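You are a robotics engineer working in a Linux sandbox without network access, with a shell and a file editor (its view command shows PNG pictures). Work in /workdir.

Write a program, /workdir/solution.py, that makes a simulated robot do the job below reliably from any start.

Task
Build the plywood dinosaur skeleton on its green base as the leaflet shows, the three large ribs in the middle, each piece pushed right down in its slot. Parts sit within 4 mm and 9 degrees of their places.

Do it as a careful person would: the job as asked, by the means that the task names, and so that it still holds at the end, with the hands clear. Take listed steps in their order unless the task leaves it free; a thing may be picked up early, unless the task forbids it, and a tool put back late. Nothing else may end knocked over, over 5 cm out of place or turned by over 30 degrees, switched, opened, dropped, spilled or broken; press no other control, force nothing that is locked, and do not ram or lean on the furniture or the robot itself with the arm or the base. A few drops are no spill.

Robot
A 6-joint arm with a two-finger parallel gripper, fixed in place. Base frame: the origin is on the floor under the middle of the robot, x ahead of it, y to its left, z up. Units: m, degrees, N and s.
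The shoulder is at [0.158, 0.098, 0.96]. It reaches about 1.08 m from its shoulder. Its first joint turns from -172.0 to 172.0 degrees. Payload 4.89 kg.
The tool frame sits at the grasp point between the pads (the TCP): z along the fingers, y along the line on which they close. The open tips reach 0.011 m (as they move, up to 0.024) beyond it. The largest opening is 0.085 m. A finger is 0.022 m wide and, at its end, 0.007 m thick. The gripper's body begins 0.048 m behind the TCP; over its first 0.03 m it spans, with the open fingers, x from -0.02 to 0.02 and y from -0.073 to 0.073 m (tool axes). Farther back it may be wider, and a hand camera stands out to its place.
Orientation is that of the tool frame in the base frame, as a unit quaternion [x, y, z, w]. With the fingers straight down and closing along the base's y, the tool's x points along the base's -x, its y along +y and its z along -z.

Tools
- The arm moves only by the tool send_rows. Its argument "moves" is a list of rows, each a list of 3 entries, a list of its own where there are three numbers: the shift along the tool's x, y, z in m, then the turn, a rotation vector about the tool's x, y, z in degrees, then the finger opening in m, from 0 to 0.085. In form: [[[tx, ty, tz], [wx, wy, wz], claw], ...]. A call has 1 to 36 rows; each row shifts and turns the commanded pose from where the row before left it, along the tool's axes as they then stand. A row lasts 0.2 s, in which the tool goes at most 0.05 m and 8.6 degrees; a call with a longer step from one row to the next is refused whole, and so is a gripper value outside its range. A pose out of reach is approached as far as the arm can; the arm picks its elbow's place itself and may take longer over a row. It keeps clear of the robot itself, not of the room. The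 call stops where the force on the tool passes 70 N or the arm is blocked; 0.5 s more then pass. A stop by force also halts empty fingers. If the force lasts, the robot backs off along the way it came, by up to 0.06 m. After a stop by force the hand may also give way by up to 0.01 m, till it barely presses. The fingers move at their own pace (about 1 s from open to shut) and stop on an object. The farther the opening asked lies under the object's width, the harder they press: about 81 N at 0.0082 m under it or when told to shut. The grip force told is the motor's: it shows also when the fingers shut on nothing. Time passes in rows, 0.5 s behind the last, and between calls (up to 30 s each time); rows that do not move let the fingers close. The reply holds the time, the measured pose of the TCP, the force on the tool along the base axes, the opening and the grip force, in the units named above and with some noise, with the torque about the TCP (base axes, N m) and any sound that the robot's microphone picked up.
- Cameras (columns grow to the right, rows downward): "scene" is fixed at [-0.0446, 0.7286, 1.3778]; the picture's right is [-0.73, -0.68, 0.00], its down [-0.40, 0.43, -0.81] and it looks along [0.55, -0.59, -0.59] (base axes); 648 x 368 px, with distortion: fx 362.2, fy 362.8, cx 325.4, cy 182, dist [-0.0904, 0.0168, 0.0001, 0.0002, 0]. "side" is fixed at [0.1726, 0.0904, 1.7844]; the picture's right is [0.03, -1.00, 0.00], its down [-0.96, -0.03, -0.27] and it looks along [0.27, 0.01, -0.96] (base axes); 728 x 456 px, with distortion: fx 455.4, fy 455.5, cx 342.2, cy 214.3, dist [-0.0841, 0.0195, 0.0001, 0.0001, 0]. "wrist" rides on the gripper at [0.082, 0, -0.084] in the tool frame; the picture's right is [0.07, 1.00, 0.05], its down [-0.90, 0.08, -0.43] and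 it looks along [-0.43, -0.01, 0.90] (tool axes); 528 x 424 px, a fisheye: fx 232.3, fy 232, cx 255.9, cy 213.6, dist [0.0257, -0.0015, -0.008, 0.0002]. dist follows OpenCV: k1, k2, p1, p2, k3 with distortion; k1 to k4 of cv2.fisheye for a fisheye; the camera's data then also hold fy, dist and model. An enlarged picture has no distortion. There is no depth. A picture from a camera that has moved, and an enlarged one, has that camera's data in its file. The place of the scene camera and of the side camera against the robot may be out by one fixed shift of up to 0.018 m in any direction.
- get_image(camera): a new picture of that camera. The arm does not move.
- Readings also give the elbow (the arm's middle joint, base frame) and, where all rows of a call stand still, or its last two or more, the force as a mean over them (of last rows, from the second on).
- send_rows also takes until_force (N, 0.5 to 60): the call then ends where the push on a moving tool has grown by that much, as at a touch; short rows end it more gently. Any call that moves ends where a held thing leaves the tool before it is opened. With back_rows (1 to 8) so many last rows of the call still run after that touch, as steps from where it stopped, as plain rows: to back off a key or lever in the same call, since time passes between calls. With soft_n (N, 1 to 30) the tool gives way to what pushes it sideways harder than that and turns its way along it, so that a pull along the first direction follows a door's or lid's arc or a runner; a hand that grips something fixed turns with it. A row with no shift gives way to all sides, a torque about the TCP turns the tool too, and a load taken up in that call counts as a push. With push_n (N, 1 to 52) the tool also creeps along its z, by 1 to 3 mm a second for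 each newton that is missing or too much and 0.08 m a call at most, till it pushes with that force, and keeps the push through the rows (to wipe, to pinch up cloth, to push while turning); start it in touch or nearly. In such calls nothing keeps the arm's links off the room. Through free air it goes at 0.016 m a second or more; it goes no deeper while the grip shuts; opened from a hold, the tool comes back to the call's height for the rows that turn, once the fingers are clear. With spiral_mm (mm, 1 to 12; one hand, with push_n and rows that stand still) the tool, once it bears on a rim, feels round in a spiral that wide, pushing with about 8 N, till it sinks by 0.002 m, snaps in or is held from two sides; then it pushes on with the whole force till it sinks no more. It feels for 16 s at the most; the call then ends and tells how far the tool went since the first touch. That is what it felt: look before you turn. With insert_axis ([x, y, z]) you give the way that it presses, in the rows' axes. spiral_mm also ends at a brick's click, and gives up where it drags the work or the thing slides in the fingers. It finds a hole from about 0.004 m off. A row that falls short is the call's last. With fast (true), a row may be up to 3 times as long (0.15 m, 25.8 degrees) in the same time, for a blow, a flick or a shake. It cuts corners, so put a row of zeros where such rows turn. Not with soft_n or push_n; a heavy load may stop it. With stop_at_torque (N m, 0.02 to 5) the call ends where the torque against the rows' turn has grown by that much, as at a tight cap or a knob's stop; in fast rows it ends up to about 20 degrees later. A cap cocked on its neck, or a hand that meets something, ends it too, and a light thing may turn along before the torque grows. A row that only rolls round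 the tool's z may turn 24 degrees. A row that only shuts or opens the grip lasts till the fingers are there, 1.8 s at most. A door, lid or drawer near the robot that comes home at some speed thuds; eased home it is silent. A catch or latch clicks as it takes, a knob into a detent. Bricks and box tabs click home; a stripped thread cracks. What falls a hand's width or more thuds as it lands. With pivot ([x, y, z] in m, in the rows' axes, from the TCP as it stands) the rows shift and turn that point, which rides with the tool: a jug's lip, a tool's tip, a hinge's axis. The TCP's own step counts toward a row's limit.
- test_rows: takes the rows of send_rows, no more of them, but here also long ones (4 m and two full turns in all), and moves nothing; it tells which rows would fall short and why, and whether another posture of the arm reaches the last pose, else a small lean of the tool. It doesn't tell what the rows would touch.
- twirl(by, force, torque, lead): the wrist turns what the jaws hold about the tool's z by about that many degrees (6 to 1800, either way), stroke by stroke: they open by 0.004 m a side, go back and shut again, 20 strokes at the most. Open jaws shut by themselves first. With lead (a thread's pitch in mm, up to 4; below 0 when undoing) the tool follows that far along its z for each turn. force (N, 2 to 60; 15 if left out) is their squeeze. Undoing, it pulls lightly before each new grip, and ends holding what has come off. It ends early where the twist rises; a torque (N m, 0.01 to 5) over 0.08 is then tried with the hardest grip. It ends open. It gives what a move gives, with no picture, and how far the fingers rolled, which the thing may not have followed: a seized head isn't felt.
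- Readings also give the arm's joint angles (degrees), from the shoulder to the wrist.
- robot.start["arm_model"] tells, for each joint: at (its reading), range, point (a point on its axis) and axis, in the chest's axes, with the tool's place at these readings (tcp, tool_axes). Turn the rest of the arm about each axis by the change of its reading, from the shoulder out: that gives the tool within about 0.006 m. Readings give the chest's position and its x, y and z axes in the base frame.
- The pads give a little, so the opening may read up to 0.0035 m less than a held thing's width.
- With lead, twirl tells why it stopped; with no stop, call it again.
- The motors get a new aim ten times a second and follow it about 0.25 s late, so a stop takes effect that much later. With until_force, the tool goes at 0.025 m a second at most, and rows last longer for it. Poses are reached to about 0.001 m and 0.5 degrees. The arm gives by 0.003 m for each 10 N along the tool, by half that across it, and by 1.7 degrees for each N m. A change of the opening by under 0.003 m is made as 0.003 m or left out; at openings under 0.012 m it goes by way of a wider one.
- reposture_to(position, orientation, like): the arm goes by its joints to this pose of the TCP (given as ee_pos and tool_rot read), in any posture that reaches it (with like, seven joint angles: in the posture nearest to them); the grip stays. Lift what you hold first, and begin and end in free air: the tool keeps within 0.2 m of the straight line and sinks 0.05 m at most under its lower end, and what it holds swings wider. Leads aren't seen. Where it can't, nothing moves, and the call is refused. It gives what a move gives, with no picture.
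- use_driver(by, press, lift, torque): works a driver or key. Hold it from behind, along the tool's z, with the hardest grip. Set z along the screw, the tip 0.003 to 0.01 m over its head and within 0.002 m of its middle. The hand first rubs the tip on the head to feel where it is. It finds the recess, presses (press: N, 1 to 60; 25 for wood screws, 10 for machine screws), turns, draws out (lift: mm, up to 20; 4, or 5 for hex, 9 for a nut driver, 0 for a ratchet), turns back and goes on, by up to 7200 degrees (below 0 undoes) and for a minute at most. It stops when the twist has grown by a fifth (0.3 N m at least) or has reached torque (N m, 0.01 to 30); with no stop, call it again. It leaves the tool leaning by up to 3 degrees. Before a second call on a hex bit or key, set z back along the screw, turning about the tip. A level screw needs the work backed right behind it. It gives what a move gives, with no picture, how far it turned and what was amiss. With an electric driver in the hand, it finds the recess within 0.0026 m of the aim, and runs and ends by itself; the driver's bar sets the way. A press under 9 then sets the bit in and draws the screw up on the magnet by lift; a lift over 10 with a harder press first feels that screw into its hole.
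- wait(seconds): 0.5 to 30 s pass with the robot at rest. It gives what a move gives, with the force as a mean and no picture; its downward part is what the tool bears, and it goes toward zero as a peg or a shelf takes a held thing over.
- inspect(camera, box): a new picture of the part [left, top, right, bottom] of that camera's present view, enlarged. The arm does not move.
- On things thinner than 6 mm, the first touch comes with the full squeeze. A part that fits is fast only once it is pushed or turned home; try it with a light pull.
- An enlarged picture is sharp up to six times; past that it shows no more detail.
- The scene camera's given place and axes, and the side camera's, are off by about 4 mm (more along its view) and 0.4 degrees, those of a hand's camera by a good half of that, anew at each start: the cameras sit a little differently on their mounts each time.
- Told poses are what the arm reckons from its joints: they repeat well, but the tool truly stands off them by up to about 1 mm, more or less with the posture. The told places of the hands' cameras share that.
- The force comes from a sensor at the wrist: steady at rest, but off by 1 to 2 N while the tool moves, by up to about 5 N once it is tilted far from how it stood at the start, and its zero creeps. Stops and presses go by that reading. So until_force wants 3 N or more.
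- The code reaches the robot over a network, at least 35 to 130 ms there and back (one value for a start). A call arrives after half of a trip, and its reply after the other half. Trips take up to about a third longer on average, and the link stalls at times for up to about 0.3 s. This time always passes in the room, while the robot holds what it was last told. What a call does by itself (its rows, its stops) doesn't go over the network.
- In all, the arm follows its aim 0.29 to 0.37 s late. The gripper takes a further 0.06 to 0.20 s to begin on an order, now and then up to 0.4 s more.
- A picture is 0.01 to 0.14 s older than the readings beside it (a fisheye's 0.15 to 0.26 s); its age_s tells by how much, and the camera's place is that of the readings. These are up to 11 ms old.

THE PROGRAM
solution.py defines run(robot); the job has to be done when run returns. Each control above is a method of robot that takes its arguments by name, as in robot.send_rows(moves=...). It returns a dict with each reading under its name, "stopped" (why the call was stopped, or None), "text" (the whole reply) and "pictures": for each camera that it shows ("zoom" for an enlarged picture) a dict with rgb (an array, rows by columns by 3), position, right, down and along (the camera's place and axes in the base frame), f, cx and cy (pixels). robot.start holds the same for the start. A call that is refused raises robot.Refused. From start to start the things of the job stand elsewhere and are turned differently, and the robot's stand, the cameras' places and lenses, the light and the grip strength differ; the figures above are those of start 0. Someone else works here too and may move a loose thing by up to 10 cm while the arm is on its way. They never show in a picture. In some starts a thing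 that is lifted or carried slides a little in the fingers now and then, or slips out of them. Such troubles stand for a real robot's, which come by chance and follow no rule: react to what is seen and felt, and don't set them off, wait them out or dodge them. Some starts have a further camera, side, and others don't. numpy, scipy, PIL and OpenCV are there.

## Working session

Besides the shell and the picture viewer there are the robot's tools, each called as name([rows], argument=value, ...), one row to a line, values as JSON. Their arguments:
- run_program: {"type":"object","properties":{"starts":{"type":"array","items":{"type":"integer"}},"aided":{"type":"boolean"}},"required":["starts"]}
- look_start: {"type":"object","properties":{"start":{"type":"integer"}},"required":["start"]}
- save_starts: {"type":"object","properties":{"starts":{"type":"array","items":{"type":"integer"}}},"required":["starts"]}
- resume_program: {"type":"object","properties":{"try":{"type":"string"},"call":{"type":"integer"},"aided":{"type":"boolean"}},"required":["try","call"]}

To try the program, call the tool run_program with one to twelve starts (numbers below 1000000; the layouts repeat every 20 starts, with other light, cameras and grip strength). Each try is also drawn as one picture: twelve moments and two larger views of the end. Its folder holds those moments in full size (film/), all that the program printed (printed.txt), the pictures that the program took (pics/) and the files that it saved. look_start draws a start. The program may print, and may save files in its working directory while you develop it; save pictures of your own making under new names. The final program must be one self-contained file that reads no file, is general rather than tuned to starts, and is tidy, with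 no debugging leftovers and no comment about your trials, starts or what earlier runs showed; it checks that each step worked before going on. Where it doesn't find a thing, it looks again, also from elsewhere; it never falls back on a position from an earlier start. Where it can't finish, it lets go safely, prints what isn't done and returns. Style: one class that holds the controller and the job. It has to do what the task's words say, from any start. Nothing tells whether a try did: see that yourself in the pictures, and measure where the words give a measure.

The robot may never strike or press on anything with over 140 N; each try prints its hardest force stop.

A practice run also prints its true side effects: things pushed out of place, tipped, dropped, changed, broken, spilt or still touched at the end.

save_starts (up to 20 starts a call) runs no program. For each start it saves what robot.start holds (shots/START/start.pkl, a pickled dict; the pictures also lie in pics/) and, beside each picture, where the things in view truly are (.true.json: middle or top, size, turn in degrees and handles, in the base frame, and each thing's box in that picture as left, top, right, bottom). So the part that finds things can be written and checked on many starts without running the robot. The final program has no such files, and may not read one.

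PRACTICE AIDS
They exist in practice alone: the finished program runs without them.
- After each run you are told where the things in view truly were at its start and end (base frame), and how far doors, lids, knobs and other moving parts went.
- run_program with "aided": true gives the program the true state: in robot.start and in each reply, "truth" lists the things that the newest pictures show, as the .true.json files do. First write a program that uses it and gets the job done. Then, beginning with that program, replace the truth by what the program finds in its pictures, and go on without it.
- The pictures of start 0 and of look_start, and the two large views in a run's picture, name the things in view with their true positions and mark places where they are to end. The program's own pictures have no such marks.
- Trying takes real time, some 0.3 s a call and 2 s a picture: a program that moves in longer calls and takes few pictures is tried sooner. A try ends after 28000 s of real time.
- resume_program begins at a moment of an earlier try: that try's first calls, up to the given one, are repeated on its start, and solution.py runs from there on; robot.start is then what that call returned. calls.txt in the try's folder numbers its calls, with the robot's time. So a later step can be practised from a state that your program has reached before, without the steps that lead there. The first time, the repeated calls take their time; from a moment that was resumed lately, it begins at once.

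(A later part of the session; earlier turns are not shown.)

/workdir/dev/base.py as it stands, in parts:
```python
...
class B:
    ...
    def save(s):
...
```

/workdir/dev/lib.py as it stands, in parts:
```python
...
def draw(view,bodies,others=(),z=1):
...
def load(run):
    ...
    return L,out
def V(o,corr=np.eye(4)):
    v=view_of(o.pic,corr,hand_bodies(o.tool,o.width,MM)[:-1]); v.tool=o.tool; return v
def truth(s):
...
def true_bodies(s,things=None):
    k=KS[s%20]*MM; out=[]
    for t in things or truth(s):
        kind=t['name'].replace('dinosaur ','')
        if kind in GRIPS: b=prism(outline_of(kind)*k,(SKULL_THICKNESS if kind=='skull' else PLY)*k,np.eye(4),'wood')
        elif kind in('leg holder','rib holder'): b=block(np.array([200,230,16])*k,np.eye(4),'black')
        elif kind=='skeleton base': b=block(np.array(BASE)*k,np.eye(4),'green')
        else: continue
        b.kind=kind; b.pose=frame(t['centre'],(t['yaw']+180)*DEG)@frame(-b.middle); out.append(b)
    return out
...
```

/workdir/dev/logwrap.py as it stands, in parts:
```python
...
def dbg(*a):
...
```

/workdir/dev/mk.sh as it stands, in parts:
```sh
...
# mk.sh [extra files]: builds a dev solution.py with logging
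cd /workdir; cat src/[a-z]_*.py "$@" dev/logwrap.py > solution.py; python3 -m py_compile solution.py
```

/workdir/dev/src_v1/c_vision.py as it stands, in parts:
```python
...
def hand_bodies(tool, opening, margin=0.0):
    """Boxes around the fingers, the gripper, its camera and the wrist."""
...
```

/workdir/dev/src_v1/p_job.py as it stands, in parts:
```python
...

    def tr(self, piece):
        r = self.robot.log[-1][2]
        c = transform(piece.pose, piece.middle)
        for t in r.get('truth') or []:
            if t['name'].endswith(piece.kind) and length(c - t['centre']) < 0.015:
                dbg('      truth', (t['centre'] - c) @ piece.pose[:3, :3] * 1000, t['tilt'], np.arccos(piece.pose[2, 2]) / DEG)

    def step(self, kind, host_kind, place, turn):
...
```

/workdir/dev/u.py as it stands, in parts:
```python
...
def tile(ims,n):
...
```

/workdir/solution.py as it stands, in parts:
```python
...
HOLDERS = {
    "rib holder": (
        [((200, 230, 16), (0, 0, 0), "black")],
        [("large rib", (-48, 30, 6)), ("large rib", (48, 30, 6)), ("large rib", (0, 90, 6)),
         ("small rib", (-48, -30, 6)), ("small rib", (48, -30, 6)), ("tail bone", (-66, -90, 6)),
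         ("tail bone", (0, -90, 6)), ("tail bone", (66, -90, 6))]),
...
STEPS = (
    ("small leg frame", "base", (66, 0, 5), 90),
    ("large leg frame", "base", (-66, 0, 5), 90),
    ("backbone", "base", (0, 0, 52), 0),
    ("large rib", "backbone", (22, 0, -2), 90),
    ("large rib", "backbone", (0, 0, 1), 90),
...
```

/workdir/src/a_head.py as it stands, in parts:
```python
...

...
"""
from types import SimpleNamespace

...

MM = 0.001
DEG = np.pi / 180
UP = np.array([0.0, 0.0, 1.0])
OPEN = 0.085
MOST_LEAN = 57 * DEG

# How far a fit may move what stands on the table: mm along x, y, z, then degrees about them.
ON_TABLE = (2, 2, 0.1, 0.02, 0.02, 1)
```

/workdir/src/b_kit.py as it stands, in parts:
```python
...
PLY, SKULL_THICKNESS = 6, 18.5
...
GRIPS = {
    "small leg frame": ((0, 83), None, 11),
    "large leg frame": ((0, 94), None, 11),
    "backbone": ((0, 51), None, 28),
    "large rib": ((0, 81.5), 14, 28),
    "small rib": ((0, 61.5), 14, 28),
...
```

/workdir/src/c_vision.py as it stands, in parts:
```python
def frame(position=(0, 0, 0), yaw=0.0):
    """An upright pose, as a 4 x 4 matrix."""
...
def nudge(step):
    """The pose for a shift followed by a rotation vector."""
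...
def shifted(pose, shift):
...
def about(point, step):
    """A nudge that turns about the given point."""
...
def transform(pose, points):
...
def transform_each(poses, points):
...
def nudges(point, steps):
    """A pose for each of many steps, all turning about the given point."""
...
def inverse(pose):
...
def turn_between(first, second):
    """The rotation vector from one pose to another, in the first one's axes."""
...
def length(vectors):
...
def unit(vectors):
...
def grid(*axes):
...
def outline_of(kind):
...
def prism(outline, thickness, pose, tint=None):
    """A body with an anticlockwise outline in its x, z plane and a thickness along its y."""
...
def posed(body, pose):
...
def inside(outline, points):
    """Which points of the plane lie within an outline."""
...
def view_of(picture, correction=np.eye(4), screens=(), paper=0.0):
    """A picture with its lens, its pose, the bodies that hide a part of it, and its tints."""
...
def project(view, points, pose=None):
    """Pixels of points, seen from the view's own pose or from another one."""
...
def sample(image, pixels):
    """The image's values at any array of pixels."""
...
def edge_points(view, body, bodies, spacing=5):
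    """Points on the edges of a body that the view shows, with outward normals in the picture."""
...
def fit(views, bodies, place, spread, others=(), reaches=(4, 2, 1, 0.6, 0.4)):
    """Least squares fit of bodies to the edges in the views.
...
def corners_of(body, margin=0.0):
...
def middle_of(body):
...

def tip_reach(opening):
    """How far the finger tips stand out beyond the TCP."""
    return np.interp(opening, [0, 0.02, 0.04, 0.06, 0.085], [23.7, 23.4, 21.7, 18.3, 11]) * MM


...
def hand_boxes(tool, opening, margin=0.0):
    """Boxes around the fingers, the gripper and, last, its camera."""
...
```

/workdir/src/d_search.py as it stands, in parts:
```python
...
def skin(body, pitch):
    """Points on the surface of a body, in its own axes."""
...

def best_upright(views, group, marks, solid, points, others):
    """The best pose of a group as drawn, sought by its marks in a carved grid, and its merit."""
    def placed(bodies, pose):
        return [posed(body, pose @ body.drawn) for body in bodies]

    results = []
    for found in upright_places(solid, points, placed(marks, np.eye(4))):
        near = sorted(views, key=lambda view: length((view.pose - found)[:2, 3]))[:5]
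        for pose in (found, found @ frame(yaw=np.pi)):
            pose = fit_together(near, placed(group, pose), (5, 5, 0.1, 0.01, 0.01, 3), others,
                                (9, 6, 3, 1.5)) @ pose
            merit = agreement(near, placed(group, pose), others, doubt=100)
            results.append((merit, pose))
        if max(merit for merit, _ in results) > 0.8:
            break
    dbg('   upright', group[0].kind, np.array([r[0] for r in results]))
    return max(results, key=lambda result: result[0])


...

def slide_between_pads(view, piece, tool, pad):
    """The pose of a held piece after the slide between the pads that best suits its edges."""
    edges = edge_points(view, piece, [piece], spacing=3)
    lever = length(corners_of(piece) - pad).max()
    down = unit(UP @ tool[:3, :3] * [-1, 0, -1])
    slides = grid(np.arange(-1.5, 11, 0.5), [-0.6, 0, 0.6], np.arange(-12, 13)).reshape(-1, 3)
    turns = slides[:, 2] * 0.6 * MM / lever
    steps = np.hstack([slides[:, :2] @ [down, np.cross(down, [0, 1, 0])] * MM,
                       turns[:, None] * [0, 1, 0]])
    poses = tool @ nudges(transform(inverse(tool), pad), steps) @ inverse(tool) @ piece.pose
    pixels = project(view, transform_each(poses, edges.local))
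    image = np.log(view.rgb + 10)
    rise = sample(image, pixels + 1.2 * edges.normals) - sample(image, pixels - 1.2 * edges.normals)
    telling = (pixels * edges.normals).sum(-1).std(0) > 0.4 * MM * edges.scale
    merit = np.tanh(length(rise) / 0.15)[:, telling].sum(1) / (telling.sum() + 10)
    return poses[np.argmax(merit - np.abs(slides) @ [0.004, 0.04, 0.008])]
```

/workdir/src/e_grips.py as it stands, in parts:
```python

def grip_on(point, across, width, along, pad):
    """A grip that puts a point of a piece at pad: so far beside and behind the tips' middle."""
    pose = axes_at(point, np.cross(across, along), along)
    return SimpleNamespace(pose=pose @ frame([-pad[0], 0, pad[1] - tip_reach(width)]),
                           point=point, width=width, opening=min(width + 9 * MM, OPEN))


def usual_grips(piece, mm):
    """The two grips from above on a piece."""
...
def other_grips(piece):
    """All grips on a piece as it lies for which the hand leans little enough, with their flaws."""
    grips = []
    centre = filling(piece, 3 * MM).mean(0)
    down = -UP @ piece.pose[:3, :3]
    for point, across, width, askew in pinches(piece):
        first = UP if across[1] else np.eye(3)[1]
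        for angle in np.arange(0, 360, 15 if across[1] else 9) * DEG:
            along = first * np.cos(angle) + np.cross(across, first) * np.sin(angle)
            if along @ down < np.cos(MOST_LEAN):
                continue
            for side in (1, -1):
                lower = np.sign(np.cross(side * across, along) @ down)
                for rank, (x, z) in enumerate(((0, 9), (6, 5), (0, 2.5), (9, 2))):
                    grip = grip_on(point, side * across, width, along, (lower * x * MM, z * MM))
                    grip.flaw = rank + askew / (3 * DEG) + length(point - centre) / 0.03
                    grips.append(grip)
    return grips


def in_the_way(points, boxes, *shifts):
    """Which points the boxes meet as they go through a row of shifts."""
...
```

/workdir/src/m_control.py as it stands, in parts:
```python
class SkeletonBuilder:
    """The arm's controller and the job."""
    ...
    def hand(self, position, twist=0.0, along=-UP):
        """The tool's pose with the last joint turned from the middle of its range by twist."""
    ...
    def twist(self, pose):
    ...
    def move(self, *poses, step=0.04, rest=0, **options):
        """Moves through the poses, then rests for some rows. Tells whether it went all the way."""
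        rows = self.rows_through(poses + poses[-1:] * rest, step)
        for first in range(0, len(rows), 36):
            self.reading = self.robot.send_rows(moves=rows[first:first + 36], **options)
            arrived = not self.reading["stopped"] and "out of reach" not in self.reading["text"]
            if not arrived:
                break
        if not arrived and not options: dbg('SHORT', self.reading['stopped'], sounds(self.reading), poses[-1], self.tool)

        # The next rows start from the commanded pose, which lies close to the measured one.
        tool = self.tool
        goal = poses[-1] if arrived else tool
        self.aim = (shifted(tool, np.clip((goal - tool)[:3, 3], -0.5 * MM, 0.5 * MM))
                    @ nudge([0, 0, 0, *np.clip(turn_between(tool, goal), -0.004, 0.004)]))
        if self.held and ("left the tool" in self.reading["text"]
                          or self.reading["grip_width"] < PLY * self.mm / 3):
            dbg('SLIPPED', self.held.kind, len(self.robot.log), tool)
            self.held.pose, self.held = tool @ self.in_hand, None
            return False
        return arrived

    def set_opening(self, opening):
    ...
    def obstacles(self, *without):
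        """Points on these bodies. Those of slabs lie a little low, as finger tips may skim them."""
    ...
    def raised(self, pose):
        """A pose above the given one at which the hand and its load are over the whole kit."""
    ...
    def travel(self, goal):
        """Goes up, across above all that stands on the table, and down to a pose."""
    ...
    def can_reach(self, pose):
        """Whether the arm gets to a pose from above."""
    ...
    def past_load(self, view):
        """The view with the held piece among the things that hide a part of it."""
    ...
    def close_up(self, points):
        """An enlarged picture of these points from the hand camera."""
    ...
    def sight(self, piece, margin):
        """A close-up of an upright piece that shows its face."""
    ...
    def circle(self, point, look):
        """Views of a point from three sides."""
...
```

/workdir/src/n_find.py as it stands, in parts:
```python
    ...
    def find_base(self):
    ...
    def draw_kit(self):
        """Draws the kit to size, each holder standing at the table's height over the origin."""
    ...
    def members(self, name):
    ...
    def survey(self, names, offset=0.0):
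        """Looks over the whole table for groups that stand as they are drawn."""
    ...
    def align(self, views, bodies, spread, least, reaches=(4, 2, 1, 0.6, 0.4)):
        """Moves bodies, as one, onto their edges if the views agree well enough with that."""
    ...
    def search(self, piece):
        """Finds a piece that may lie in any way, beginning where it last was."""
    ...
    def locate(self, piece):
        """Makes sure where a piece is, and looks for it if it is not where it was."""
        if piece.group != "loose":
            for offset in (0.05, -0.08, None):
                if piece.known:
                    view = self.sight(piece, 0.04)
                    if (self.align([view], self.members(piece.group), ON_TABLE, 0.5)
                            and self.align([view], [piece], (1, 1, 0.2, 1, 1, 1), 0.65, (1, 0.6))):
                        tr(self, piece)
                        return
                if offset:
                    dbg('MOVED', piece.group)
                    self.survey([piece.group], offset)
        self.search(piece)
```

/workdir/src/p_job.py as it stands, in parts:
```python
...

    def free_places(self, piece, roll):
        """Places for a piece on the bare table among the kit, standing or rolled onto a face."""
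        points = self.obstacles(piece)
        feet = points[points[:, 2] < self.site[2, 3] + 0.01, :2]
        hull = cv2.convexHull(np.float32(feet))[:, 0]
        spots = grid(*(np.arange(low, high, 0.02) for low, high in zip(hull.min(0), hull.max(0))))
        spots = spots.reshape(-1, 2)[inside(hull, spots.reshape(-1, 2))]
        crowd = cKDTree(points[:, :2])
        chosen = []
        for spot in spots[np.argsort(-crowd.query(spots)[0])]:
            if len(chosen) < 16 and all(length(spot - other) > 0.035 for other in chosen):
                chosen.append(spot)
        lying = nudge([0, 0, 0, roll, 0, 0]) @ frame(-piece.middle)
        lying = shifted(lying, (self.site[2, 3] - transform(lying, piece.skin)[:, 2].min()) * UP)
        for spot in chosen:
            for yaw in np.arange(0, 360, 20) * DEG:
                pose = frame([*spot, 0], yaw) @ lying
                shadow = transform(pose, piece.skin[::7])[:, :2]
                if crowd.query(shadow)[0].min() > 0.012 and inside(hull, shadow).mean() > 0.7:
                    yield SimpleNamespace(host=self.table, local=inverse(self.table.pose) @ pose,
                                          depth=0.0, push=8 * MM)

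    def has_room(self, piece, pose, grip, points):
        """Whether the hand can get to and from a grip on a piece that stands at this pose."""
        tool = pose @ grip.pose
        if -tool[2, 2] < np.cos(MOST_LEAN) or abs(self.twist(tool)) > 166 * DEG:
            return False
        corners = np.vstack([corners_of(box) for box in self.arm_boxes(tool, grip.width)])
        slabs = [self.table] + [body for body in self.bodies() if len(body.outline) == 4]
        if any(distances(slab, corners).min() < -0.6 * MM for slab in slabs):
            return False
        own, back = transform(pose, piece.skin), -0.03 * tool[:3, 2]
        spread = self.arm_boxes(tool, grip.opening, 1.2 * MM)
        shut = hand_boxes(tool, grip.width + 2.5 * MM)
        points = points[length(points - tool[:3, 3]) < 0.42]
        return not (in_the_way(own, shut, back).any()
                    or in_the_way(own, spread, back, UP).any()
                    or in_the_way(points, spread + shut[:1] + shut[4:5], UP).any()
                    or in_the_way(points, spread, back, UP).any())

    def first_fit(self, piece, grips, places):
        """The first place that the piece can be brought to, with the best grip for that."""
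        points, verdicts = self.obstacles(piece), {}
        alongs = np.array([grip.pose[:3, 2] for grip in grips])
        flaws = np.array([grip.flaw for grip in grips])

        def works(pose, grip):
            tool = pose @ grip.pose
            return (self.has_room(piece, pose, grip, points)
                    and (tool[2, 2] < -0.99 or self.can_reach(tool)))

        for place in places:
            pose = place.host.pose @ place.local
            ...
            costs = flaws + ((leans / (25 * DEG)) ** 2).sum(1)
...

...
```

```bash
cd /workdir && python3 - <<'E'
import re
def sub(f,a,b,n=1):
    s=open(f).read(); assert a in s,(f,a); open(f,'w').write(s.replace(a,b) if n==0 else s.replace(a,b,n))
sub('src/a_head.py','MOST_LEAN = 57 * DEG\n','APPROACH = 0.035\nMOST_LEAN = 57 * DEG\n')
sub('src/e_grips.py','def grip_on(point, across, width, along, pad):','def grip_on(point, across, width, along, pad, flaw=0.0):')
sub('src/e_grips.py','''point=point, width=width, opening=min(width + 9 * MM, OPEN))''','''point=point, width=width, opening=min(width + 9 * MM, OPEN),
                           by_faces=bool(across[1]), flaw=flaw)''')
sub('src/e_grips.py','''                    grip = grip_on(point, side * across, width, along, (lower * x * MM, z * MM))
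                    grip.flaw = rank + askew / (3 * DEG) + length(point - centre) / 0.03
                    grips.append(grip)
''','''                    flaw = rank + askew / (3 * DEG) + length(point - centre) / 0.03
                    grips.append(grip_on(point, side * across, width, along,
                                         (lower * x * MM, z * MM), flaw))
''')
sub('src/m_control.py','''            self.held.pose, self.held = tool @ self.in_hand, None
            return False
''','''            self.held.pose, self.held = tool @ self.in_hand, None
            raise InterruptedError("a piece slipped out of the fingers")
''')
s=open('src/p_job.py').read()
s=s.replace('-0.03 * tool[:3, 2]','-APPROACH * tool[:3, 2]')
s=s[:s.index('    def first_fit')]+'''    def choices(self, piece, grips, places):
        """The places that the piece can be brought to, each with the best grip for that."""
        points, verdicts = self.obstacles(piece), {}
        alongs = np.reshape([grip.pose[:3, 2] for grip in grips], (-1, 3))
        flaws = np.array([grip.flaw for grip in grips])

        def works(pose, grip):
            tool = pose @ grip.pose
            return (self.has_room(piece, pose, grip, points)
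                    and (tool[2, 2] < -0.99 or self.can_reach(tool)))

        for place in places:
            ends = np.array([piece.pose, place.host.pose @ place.local])
            leans = np.arccos(np.clip(-alongs @ ends[:, 2, :3].T, -1, 1))
            costs = flaws + ((leans / (25 * DEG)) ** 2).sum(1)
            order = np.argsort(costs)
            for index in order[leans[order].max(1) < MOST_LEAN]:
                grip = grips[index]
                if index not in verdicts:
                    verdicts[index] = works(ends[0], grip)
                if verdicts[index] and works(ends[1], grip):
                    twists = [self.twist(end @ grip.pose) for end in ends]
                    yield SimpleNamespace(grip=grip, place=place,
                                          cost=costs[index] + length(twists) / 3)
                    break

    def plan(self, piece, seats):
        """A grip and where it takes the piece: to its seat, or else to where it lies better."""
        found = [choice for grip in usual_grips(piece, self.mm)
                 for choice in self.choices(piece, [grip], seats)]
        if not found:
            grips = other_grips(piece)
            found = (list(self.choices(piece, grips, seats))
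                     or list(islice(self.choices(piece, grips, self.free_places(piece)), 6)))
            dbg('  plan', len(grips), [(round(c.cost, 2), c.place.host is self.base) for c in found])
        if not found:
            raise RuntimeError(f"the {piece.kind} cannot be gripped where it lies")
        best = min(found, key=lambda choice: choice.cost)
        return best.grip, best.place

    def way_out(self, piece):
        """The shift along the table after which a held piece has least in its way up."""
        points = self.obstacles()
        boxes = [piece, *hand_boxes(self.tool, self.reading["grip_width"])]
        shifts = [np.zeros(3)] + [np.array([far * np.cos(angle), far * np.sin(angle), 2]) * MM
                                  for far in (12, 25, 50, 80) for angle in np.arange(12) * 30 * DEG]
        return min(shifts, key=lambda shift: in_the_way(points, boxes, shift, UP).sum()
                   + 4 * shift.any() + length(shift) / 0.02)

    # Building

    def pick(self, piece, grip):
        """Grips a piece and lifts it. Tells whether it is in the hand."""
        goal = piece.pose @ grip.pose
        before = goal @ frame(-APPROACH * UP)
        self.opening = grip.opening
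        if not self.travel(before):
            return False
        self.move(goal, step=0.004, rest=1, until_force=6)
        if length((self.tool - goal)[:3, 3]) < 3 * MM:
            self.set_opening(0.0)
        dbg('  shut', self.reading['grip_width'], grip.width, self.reading['force'], inverse(goal) @ self.tool, 'lean', np.arccos(-goal[2, 2]) / DEG, 'twist', self.twist(goal) / DEG, self.reading['joint angles'][-1])
        if not -3.7 * MM < self.reading["grip_width"] - grip.width < 4 * MM:
            self.set_opening(grip.opening)
            self.move(before, step=0.01)
            return False
        shift = self.way_out(piece) if piece.group == "loose" else np.zeros(3)
        self.held, self.in_hand = piece, inverse(self.tool) @ piece.pose
        self.in_hand = centred(self.in_hand, grip)
        piece.known, piece.group = False, "loose"
        self.move(shifted(self.aim, shift), shifted(self.aim, shift + 0.03 * UP), step=0.01)
        return True

    def measure_grip(self, grip, points):
        """Measures how the held piece sits. The close-up that it gives also shows the points."""
        tool = self.tool
        piece = posed(self.held, tool @ self.in_hand)
        view = self.close_up(np.vstack([corners_of(piece, 0.015), *points]))
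        before = self.in_hand
        self.in_hand = inverse(tool) @ pose_between_pads(view, piece, tool, grip)
        dbg('   slid', self.in_hand @ inverse(before)); tr(self, posed(piece, tool @ self.in_hand))
        return self.past_load(view)

    def line_up(self, goal):
        """Goes to a pose, and evens out the arm's own error at the foot of the held piece."""
        self.move(goal, rest=2)
        for _ in range(3):
            miss = ((goal - self.tool) @ self.in_hand)[:3, 3] * [1, 1, 0]
            dbg('   miss', miss * 1000)
            if np.abs(miss).max() < 0.55 * MM:
                return
            self.move(shifted(self.aim, miss), rest=2)

    def put(self, grip, place):
        """Pushes the held piece down into a place and lets go. Tells whether it went in."""
        def goal(height, aside=(0, 0)):
            pose = place.host.pose @ place.local @ frame(np.append(aside, 0) * MM)
            return shifted(pose @ inverse(self.in_hand), height * UP)

        skeleton = self.members("skeleton") * (place.host is self.base)
        for offset in (0.05, -0.08, None):
            self.travel(self.raised(goal(0)))
            wide = self.measure_grip(grip, [corners_of(body, 0.01) for body in skeleton])
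            if not skeleton or self.align([wide], skeleton, ON_TABLE, 0.45):
                break
            if not offset:
                return False
            dbg('BASE MOVED')
            self.survey(["skeleton"], offset)

        for aside in PROBES:
            self.move(goal(place.depth + 0.01), rest=2)
            close = self.measure_grip(grip, [])
            if skeleton:
                self.align([wide, close], skeleton, ON_TABLE, 0.45, (2, 1, 0.6, 0.4))
            self.line_up(goal(place.depth + 3 * MM, aside))
            self.move(shifted(self.aim, -(place.depth + 3 * MM + place.push) * UP),
                      step=0.004, rest=2, until_force=5)
            dbg('  in', aside, inverse(goal(0)) @ self.tool, self.reading['force'])
            if (self.tool - goal(0))[2, 3] < 6 * MM:
                self.held.pose = place.host.pose @ place.local
                self.let_go(grip.opening)
                return True
        return False

    def let_go(self, opening):
        self.held.known, self.held = True, None
        self.set_opening(opening)
        self.move(self.aim @ frame(-APPROACH * UP), step=0.015)

    def set_aside(self, grip):
        """Sets the held piece down on the table, or else on whatever is below it."""
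        points = self.obstacles()
        for place in self.free_places(self.held):
            pose = place.host.pose @ place.local
            if self.has_room(self.held, pose, grip, points) and self.can_reach(pose @ grip.pose):
                if self.put(grip, place):
                    return
                break
        self.move(shifted(self.aim, -0.3 * UP), step=0.005, until_force=4)
        self.held.pose = self.tool @ self.in_hand
        self.let_go(grip.opening)

    def add(self, kind, x, z, turn):
        """One step of the leaflet. It is tried again until the piece is seen in its seat."""
        dbg('STEP', kind, self.reading['time'], len(self.robot.log))
        piece = next(body for body in self.kit if body.kind == kind and body.group != "skeleton")
        seats = self.seats(kind, x, z, turn)
        for _ in range(10):
            self.locate(piece)
            for seat in seats:
                if is_near(piece, self.base.pose @ seat.local, 3 * MM, 6 * DEG):
                    piece.pose, piece.group = self.base.pose @ seat.local, "skeleton"
                    piece.drawn = self.base.drawn @ seat.local
                    return
            grip, place = self.plan(piece, seats)
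            try:
                if self.pick(piece, grip) and not self.put(grip, place):
                    self.set_aside(grip)
            except InterruptedError:
                print(f"The {kind} slipped out of the fingers.")
        raise RuntimeError(f"the {kind} could not be put in")

    def review(self):
        """Looks at the skeleton from three sides and names the pieces that are out of place."""
        skeleton = self.members("skeleton")
        points = np.vstack([corners_of(body, 0.01) for body in skeleton])
        views = self.circle(self.base.pose[:3, 3], lambda: self.close_up(points))
        self.align(views, skeleton, ON_TABLE, 0.45)
        for piece in skeleton[1:]:
            seat = piece.pose
            if not (self.align(views, [piece], IN_SLOT, 0.45)
                    and is_near(piece, seat, 4 * MM, 9 * DEG)):
                print(f"Not done: a {piece.kind} is no longer in its place.")

    def build(self):
        steps = list(STEPS)
        try:
            self.find_base()
            self.draw_kit()
            self.survey(list(HOLDERS))
            while steps:
                self.add(*steps[0])
                steps.pop(0)
            self.review()
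        except (RuntimeError, self.robot.Refused) as trouble:
            print(f"Stopped: {trouble}. Not put in: {', '.join(step[0] for step in steps)}.")
        self.move(shifted(self.aim, 0.05 * UP))


def run(robot):
    SkeletonBuilder(robot).build()
'''
open('src/p_job.py','w').write(s)
sub('src/p_job.py','''    def free_places(self, piece, roll):
        """Places for a piece on the bare table among the kit, standing or rolled onto a face."""''','''    def free_places(self, piece):
        """Places for a piece on the bare table among the kit: first standing, then lying."""''')
sub('src/p_job.py','''        lying = nudge([0, 0, 0, roll, 0, 0]) @ frame(-piece.middle)
        lying = shifted(lying, (self.site[2, 3] - transform(lying, piece.skin)[:, 2].min()) * UP)
        for spot in chosen:
            for yaw in np.arange(0, 360, 20) * DEG:
                pose = frame([*spot, 0], yaw) @ lying
                shadow = transform(pose, piece.skin[::7])[:, :2]
                if crowd.query(shadow)[0].min() > 0.012 and inside(hull, shadow).mean() > 0.7:
                    yield SimpleNamespace(host=self.table, local=inverse(self.table.pose) @ pose,
                                          depth=0.0, push=8 * MM)
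''','''        for roll, spot, yaw in product((0, 90, -90), chosen, range(0, 360, 20)):
            pose = (frame([*spot, 0], yaw * DEG) @ nudge([0, 0, 0, roll * DEG, 0, 0])
                    @ frame(-piece.middle))
            surface = transform(pose, piece.skin)
            pose = shifted(pose, (self.site[2, 3] - surface[:, 2].min()) * UP)
            shadow = surface[::7, :2]
            if crowd.query(shadow)[0].min() > 0.012 and inside(hull, shadow).mean() > 0.7:
                yield SimpleNamespace(host=self.table, local=inverse(self.table.pose) @ pose,
                                      depth=0.0, push=8 * MM)
''')
sub('src/a_head.py','from types import','from itertools import islice, product\nfrom types import')
sub('src/a_head.py','''# How far a fit may move what stands on the table: mm along x, y, z, then degrees about them.
ON_TABLE = (2, 2, 0.1, 0.02, 0.02, 1)
''','''# How far a fit may move a thing: mm along x, y, z, then degrees about them.
ON_TABLE = (2, 2, 0.1, 0.02, 0.02, 1)
IN_HOLDER = (1, 1, 0.2, 1, 1, 1)
IN_SLOT = (0.5, 0.5, 3, 2, 2, 1)

# Where a slot is felt for, in mm along and across the piece from where it is seen.
PROBES = ((0, 0), (0, 0), (0, 1.2), (0, -1.2), (1.5, 0), (-1.5, 0), (0, 2.4), (0, -2.4),
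          (2, 1.2), (2, -1.2), (-2, 1.2), (-2, -1.2), (4, 0), (-4, 0))
''')
sub('src/n_find.py','''        if piece.group != "loose":
            for offset in (0.05, -0.08, None):
                if piece.known:
                    view = self.sight(piece, 0.04)
                    if (self.align([view], self.members(piece.group), ON_TABLE, 0.5)
                            and self.align([view], [piece], (1, 1, 0.2, 1, 1, 1), 0.65, (1, 0.6))):
                        tr(self, piece)
                        return
                if offset:
                    dbg('MOVED', piece.group)
                    self.survey([piece.group], offset)
        self.search(piece)
''','''        if piece.group in HOLDERS:
            for offset in (0.05, -0.08, None):
                if piece.known:
                    view = self.sight(piece, 0.04)
                    if (self.align([view], self.members(piece.group), ON_TABLE, 0.5)
                            and self.align([view], [piece], IN_HOLDER, 0.65, (1, 0.6))):
                        tr(self, piece)
                        return
                if offset:
                    dbg('MOVED', piece.group)
                    self.survey([piece.group], offset)
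        elif piece.known and piece.pose[2, 2] > 0.99:
            if self.align([self.sight(piece, 0.015)], [piece], IN_SLOT, 0.45):
                tr(self, piece)
                return
        self.search(piece)
''')
sub('src/c_vision.py','''def tip_reach(''','''def is_near(body, pose, distance, angle):
    return (length(middle_of(body) - transform(pose, body.middle)) < distance
            and length(turn_between(body.pose, pose)) < angle)


def tip_reach(''')
s=open('src/d_search.py').read()
s=s[:s.index('def slide_between_pads')].rstrip()+'\n'
s=s.replace('\n\n\n\ndef best_upright','\n\n\ndef best_upright')
open('src/d_search.py','w').write(s)
open('src/e_grips.py','a').write('''

def centred(in_hand, grip):
    """A piece's pose in the tool's axes once the fingers have drawn it into their middle."""
    pad = transform(in_hand, grip.point)
    turn = np.cross((in_hand @ grip.pose)[:3, 1], [0, 1, 0])
    return about(pad, [0, -pad[1], 0, *turn]) @ in_hand


def pose_between_pads(view, piece, tool, grip):
    """The pose of a held piece after the slide between the pads that best suits its edges."""
    in_hand = inverse(tool) @ piece.pose
    pad = transform(in_hand, grip.point)
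    lever = length(piece.skin - grip.point).max()
    down = unit(UP @ tool[:3, :3] * [-1, 0, -1])
    slides = grid(np.arange(-1.5, 11, 0.5), [-0.6, 0, 0.6], np.arange(-12, 13)).reshape(-1, 3)
    steps = np.hstack([slides[:, :2] @ [down, np.cross(down, [0, 1, 0])],
                       slides[:, 2:] * [0, 0.6 / lever, 0]]) * MM
    poses = nudges(pad, steps) @ in_hand
    edges = edge_points(view, piece, [piece], spacing=3)
    pixels = project(view, transform_each(tool @ poses, edges.local))
    image = np.log(view.rgb + 10)
    rise = sample(image, pixels + 1.2 * edges.normals) - sample(image, pixels - 1.2 * edges.normals)
    telling = (pixels * edges.normals).sum(-1).std(0) > 0.4 * MM * edges.scale
    merit = np.tanh(length(rise) / 0.15)[:, telling].sum(1) / (telling.sum() + 10)
    in_hand = poses[np.argmax(merit - np.abs(slides) @ [0.004, 0.04, 0.008])]

    def place(x):
        return [tool @ about(pad, x) @ in_hand], [view.pose]

    play = 0.1 * DEG if grip.by_faces else 1 * DEG
    spread = (0.3 * MM, 0.3 * MM, 0.5 * MM, play, 0.5 * MM / lever, play)
    return place(fit([view], [piece], place, spread, reaches=(0.9, 0.6, 0.4)))[0][0]
''')
open('dev/logwrap.py','a').write('''def tr(self, piece):
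    r = self.robot.log[-1][2]
    c = middle_of(piece)
    for t in r.get('truth') or []:
        if t['name'].endswith(piece.kind) and length(c - t['centre']) < 0.015:
            dbg('      truth', (t['centre'] - c) @ piece.pose[:3, :3] * 1000, t['tilt'], np.arccos(piece.pose[2, 2]) / DEG)
''')
sub('dev/lib.py','''def V(o,corr=np.eye(4)):
    v=view_of(o.pic,corr,hand_bodies(o.tool,o.width,MM)[:-1])''','''def V(o,corr=np.eye(4),paper=0.0):
    v=view_of(o.pic,corr,hand_boxes(o.tool,o.width,MM)[:-1],paper)''')
E
dev/mk.sh && python3 -m pyflakes solution.py 2>&1 | head; python3 - <<'E'
import pickle
L=pickle.load(open('/workdir/runs/013_start8/log.pkl','rb'))
print(L[0][2].keys()); print(L[2][2].keys()); print(L[0][2]['arm_model']); print(L[2][2]['text'])
S=pickle.load(open('/workdir/dev/survey.pkl','rb')); print(type(S), list(S.keys()) if isinstance(S,dict) else len(S))
E
cat dev/t9.py; nproc
```

```text
python3.13: No module named pyflakes
dict_keys(['stopped', 'text', 'time', 'ee_pos', 'tool_rot', 'force', 'torque', 'grip_width', 'grasp_force', 'joint angles', 'elbow', 'chest position', 'chest axes', 'truth', 'pictures', 'arm_model'])
dict_keys(['stopped', 'text', 'time', 'ee_pos', 'tool_rot', 'force', 'mean force', 'torque', 'grip_width', 'grasp_force', 'joint angles', 'elbow', "joints allow a turn about the tool's z of", 'chest position', 'chest axes', 'truth', 'pictures'])
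{'at': [-43.32, -4.17, 0.0, 114.18, 110.05, 90.05, -43.36], 'range': [[-170.0, 170.0], [-95.0, 112.0], [0.0, 0.0], [2.0, 164.0], [-66.0, 273.0], [-170.0, 170.0], [-175.0, 175.0]], 'point': [[0.06, 0.0, 0.0], [0.1547, 0.1004, 0.0], [0.1547, 0.1004, 0.0], [0.0423, 0.0263, 0.4239], [0.3103, -0.2264, 0.2897], [0.3974, -0.134, 0.2897], [0.4702, -0.2027, 0.1898]], 'axis': [[0.0, 0.0, 1.0], [0.686, 0.7276, 0.0], [0.0, 0.0, 0.0], [0.686, 0.7276, 0.0], [-0.686, -0.7276, 0.0], [-0.7276, 0.686, -0.0007], [-0.0001, -0.0011, -1.0]], 'slides': [False, False, False, False, False, False, False], 'tcp': [0.4701, -0.2028, 0.0478], 'tool_axes': [[-1.0, -0.0008, 0.0001], [-0.0008, 1.0, -0.0011], [-0.0001, -0.0011, -1.0]]}
time: 4.0
ee_pos: [0.5233, 0.2451, 1.0078]
tool_rot: [-0.115, 0.993, 0.003, 0.0]
force: [0.0, -0.1, 0.2]
mean force: [0.31, 0.53, 0.23]
torque: [0.02, -0.01, -0.02]
grip_width: 0.0852
grasp_force: 0.0
joint angles: [12.9, 5.1, 0.0, 104.9, 110.0, 89.7, -0.2]
elbow: [0.0951, 0.0149, 1.383]
joints allow a turn about the tool's z of: [170.0, -170.0]
chest position: [-0.0001, -0.0001, 0.9602]
chest axes: [[1.0, 0.0, 0.0], [0.0, 1.0, 0.0], [0.0, 0.0, 1.0]]
<class 'dict'> [0, 1, 2, 4, 3, 5, 6, 7, 8, 9, 10, 11, 12, 13]
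from lib import *
import re,os
# cache the first pictures of every logged run
D={}
for run in ['012_start0','012_start1','012_start2','011_start4']+[f'013_start{s}' for s in (3,5,6,7,8,9,10,11,12,13)]:
    L,out=load(run); s=int(run.split('start')[1])
    f=f'../runs/{run}/dbg.txt'; f=f if os.path.exists(f) else f'../runs/{run}/printed.txt'
    n=[float(x) for x in re.findall(r'-?\d+\.?\d*',open(f).readline())]
    base=frame(np.array(n[:3])*MM,n[5]*DEG); corr=nudge([*np.array(n[7:10])*MM,*np.array(n[10:13])*DEG])
    first=[i for i,o in enumerate(out) if all(p.kind=='get_image' and p.camera=='wrist' for p in out[i:i+6])][0]
    D[s]=SimpleNamespace(run=run,base=base,k=n[6],corr=corr,obs=out[first:first+6],start=L[0][2])
pickle.dump(D,open('survey.pkl','wb'))
ims=[]
for s,i in ((5,2),(6,2),(10,5),(12,0),(13,2)): ims.append(D[s].obs[i].pic['rgb'])
for s,i in ((5,2),(6,2),(10,5),(12,0),(13,2)): ims.append((woodiness(V(D[s].obs[i]))*255).astype(np.uint8))
save('a.png',cv2.resize(tile(ims,5),None,fx=0.66,fy=0.66,interpolation=cv2.INTER_AREA))
2
```

```bash
cd /workdir/dev && cat > t12.py <<'E'
from lib import *
import os
def dbg(*a): pass
if not os.path.exists('inhand.pkl'):
    D=pickle.load(open('survey.pkl','rb')); C=[]
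    for s,d in D.items():
        L,out=load(d.run)
        for o in out:
            if o.kind!='inspect' or o.camera!='wrist': continue
            j=o.call
            while 'grasp_force' not in L[j][2]: j-=1
            if L[j][2]['grasp_force']<30 or o.width<0.003: continue
            ts=[t for t in o.truth or [] if t['name'].replace('dinosaur ','') in GRIPS]
            if not ts: continue
            t=min(ts,key=lambda t:length(t['centre']-transform(o.tool,[0,0,0.03])))
            if length(t['centre']-transform(o.tool,[0,0,0.03]))>0.05: continue
            C.append(SimpleNamespace(s=s,k=d.k,corr=d.corr,o=o,t=t))
    pickle.dump(C,open('inhand.pkl','wb'))
C=pickle.load(open('inhand.pkl','rb'))
R={}; ims=[]
t0=time.time()
for c in C:
    kind=c.t['name'].replace('dinosaur ',''); mm=c.k*MM
    b=prism(outline_of(kind)*mm,(SKULL_THICKNESS if kind=='skull' else PLY)*mm,np.eye(4),'wood'); b.kind=kind
    T=frame(c.t['centre'],(c.t['yaw']+180)*DEG)@frame(-b.middle)
    g=min(usual_grips(b,mm),key=lambda g:length(turn_between(c.o.tool@inverse(g.pose),T)))
    b.pose=c.o.tool@inverse(g.pose)
    e0=(c.t['centre']-middle_of(b))@b.pose[:3,:3]*1000
    if length(e0)>14: continue
    v=V(c.o,c.corr)
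    p=posed(b,pose_between_pads(v,b,c.o.tool,g))
    e=(c.t['centre']-middle_of(p))@b.pose[:3,:3]*1000
    rot=turn_between(b.pose,p.pose)/DEG
    R.setdefault(kind,[]).append(np.r_[e0,e,rot,c.t['tilt']])
    if np.abs(e).max()>1.7 or np.abs(e0).max()>2.2 or abs(length(rot[:2])-c.t['tilt'])>1.2:
        print(c.s,c.o.call,kind,e0.round(1),e.round(1),rot.round(1),c.t['tilt'])
        if np.abs(e).max()>1.7 or abs(length(rot[:2])-c.t['tilt'])>1.2: ims.append(cv2.resize(draw(v,[p]),(400,400)))
print(len(C),time.time()-t0)
for k,r in R.items():
    r=np.array(r); print(k,len(r),'mean',r.mean(0).round(2),'\n     std',r.std(0).round(2))
if ims: save('a.png',tile(ims[:12],4))
E
python3 t12.py
```

```text
4 192 large rib [ 0.7 -0.2 -5.6] [ 0.8 -0.3 -1.4] [-0.1 -0.   0.1] 1
4 199 large rib [ 0.   0.3 -5.3] [ 0.3  0.1 -1.1] [0.  0.3 0. ] 1
4 499 skull [-0.2  0.5 -1.2] [-0.3  0.6 -0.9] [0.  1.1 0. ] 3
4 530 horn piece [ 0.6  1.1 -1. ] [ 0.5  0.8 -1. ] [ 0.2 -0.  -0.1] 2
4 537 horn piece [ 0.3  0.8 -1.1] [ 0.6  0.6 -1. ] [ 0.2  0.  -0. ] 2
3 53 large leg frame [ 0.5 -0.2 -5. ] [ 0.3  0.1 -0.1] [-0.  -0.1 -0. ] 0
3 56 large leg frame [-0.5  0.4 -4.8] [-1.1  0.3 -0.7] [-0.1 -0.  -0. ] 0
8 87 large rib [-0.6 -0.7 -4.9] [-0.2 -0.3 -0.7] [-0.2  0.2 -0.1] 0
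8 89 large rib [-0.2 -0.5 -4.5] [ 0.6 -0.1 -0.6] [-0.3  0.4 -0. ] 0
8 134 small rib [-0.1 -0.6 -3. ] [ 0.4 -0.7  0. ] [ 0.2  0.3 -0. ] 0
8 210 neck frill [ 0.5 -0.1 -0.2] [ 0.6 -0.1 -1.7] [0. 0. 0.] 0
9 70 backbone [-5.2 -0.6  0.2] [-5.2 -0.7 -0.7] [-0.  0. -0.] 1
9 73 backbone [-5.1 -0.9 -0. ] [-5.3 -0.9 -0.4] [-0.  -0.3 -0. ] 1
9 87 large rib [-1.1 -0.9 -5.3] [-1.1 -0.8 -0.2] [-0.1  0.   0. ] 0
9 89 large rib [-0.5 -0.4 -5.1] [-0.7 -0.1 -0.2] [-0.1  0.   0. ] 0
13 53 large leg frame [ 0.3  0.5 -6.9] [0.2 0.3 0. ] [-0.  -0.1 -0. ] 0
13 56 large leg frame [-0.1  0.  -6.2] [-0.1 -0.2  0.3] [-0.  0.  0.] 1
13 70 backbone [-7.   0.8 -0. ] [-6.4  0.6 -1.1] [-0.  0. -0.] 0
13 73 backbone [-7.6  0.2  0.3] [-7.  -0.  -1.1] [-0.  0.  0.] 2
13 161 small rib [ 0.2 -0.3 -6.4] [ 0.  -0.1  0.1] [-0.1 -0.1 -0. ] 0
220 15.48116159439087
small leg frame 22 mean [-0.27 -0.09 -0.14  0.11 -0.04 -0.17 -0.02  0.24 -0.01  0.14] 
     std [0.57 0.43 0.7  0.47 0.4  0.53 0.03 0.22 0.02 0.34]
large leg frame 21 mean [ 0.04  0.07 -0.97 -0.08  0.15  0.1  -0.03  0.01 -0.02  0.19] 
     std [0.6  0.45 2.39 0.53 0.43 0.67 0.04 0.18 0.03 0.39]
backbone 18 mean [-1.27 -0.11  0.3  -1.3  -0.02 -0.23 -0.01 -0.02 -0.01  0.22] 
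     std [2.75 0.45 0.54 2.58 0.48 0.62 0.01 0.08 0.05 0.53]
large rib 54 mean [-0.03 -0.09 -0.64  0.    0.   -0.17  0.04  0.02  0.07  0.04] 
     std [0.46 0.67 1.66 0.52 0.44 0.63 0.28 0.14 0.13 0.19]
small rib 31 mean [ 0.09  0.09 -0.55  0.13 -0.04 -0.09  0.17  0.01  0.    0.16] 
     std [0.42 0.47 1.28 0.44 0.39 0.62 0.35 0.22 0.11 0.45]
tail bone 42 mean [ 0.12  0.11 -0.41  0.18  0.13  0.04 -0.03  0.01  0.    0.12] 
     std [0.36 0.62 0.64 0.43 0.54 0.63 0.3  0.24 0.11 0.32]
neck frill 12 mean [ 0.48  0.08 -0.18  0.36 -0.01  0.08  0.01 -0.27  0.01  0.17] 
     std [0.42 0.43 0.61 0.41 0.43 0.99 0.01 0.32 0.01 0.37]
skull 10 mean [-0.12  0.04  0.18  0.05  0.15 -0.11  0.01  0.37  0.01  0.5 ] 
     std [0.5  0.29 0.98 0.34 0.38 0.56 0.03 0.34 0.02 1.02]
horn piece 8 mean [ 0.19  0.12 -0.74  0.18  0.2  -0.03  0.03 -0.07 -0.    0.5 ] 
     std [0.27 0.75 0.34 0.29 0.58 0.63 0.12 0.15 0.07 0.87]
```

run_program(starts=[5], aided=true)

```text
start 5: the program ran to its end; ended at 559 s after 277 calls; force stops 0; side effects: none; picture: runs/015_start5/film.png
truly, at the start (base frame, m): small leg frame middle [0.241, 0.77, 0.801], turned 135.0 degrees; large leg frame middle [0.288, 0.816, 0.807], turned 135.0 degrees; large rib middle [0.718, 0.294, 0.795], turned 135.0 degrees; large rib middle [0.792, 0.221, 0.795], turned 135.0 degrees; large rib middle [0.801, 0.304, 0.795], turned 135.0 degrees; small rib middle [0.673, 0.248, 0.784], turned 135.0 degrees; small rib middle [0.747, 0.175, 0.784], turned 135.0 degrees; tail bone middle [0.614, 0.215, 0.766], turned 135.0 degrees; tail bone middle [0.664, 0.165, 0.766], turned 135.0 degrees; tail bone middle [0.715, 0.115, 0.766], turned 135.0 degrees; neck frill middle [0.195, 0.725, 0.786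], turned 135.0 degrees; horn piece middle [0.196, 0.632, 0.773], turned 135.0 degrees; dinosaur skull middle [0.356, 0.861, 0.761], turned -4.0 degrees; dinosaur backbone middle [0.387, 0.339, 0.791], turned -47.0 degrees; leg holder middle [0.218, 0.748, 0.745], turned -45.0 degrees; skeleton base middle [0.487, 0.47, 0.745], turned -56.0 degrees
truly, at the end (base frame, m): small leg frame middle [0.448, 0.529, 0.8], turned 34.0 degrees; large leg frame middle [0.528, 0.411, 0.806], turned 34.0 degrees; large rib middle [0.475, 0.489, 0.842], turned -146.0 degrees; large rib middle [0.488, 0.47, 0.846], turned -146.0 degrees; large rib middle [0.501, 0.45, 0.847], turned 34.0 degrees; small rib middle [0.461, 0.509, 0.848], turned -146.0 degrees; small rib middle [0.514, 0.43, 0.856], turned 34.0 degrees; tail bone middle [0.544, 0.386, 0.854], turned 34.0 degrees; tail bone middle [0.559, 0.364, 0.842], turned 34.0 degrees; tail bone middle [0.574, 0.343, 0.829], turned 34.0 degrees; neck frill middle [0.432, 0.552, 0.863], turned 34.0 degrees; horn piece middle [0.403, 0.596, 0.884], turned -146.0 degrees; dinosaur skull middle [0.397, 0.604, 0.852], turned -56.0 degrees; dinosaur backbone middle [0.488, 0.469, 0.834], turned -56.0 degrees; skeleton base middle [0.488, 0.47, 0.745], turned -56.0 degrees; leaflet middle [0.661, 0.64, 0.864], turned -45.0 degrees
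```

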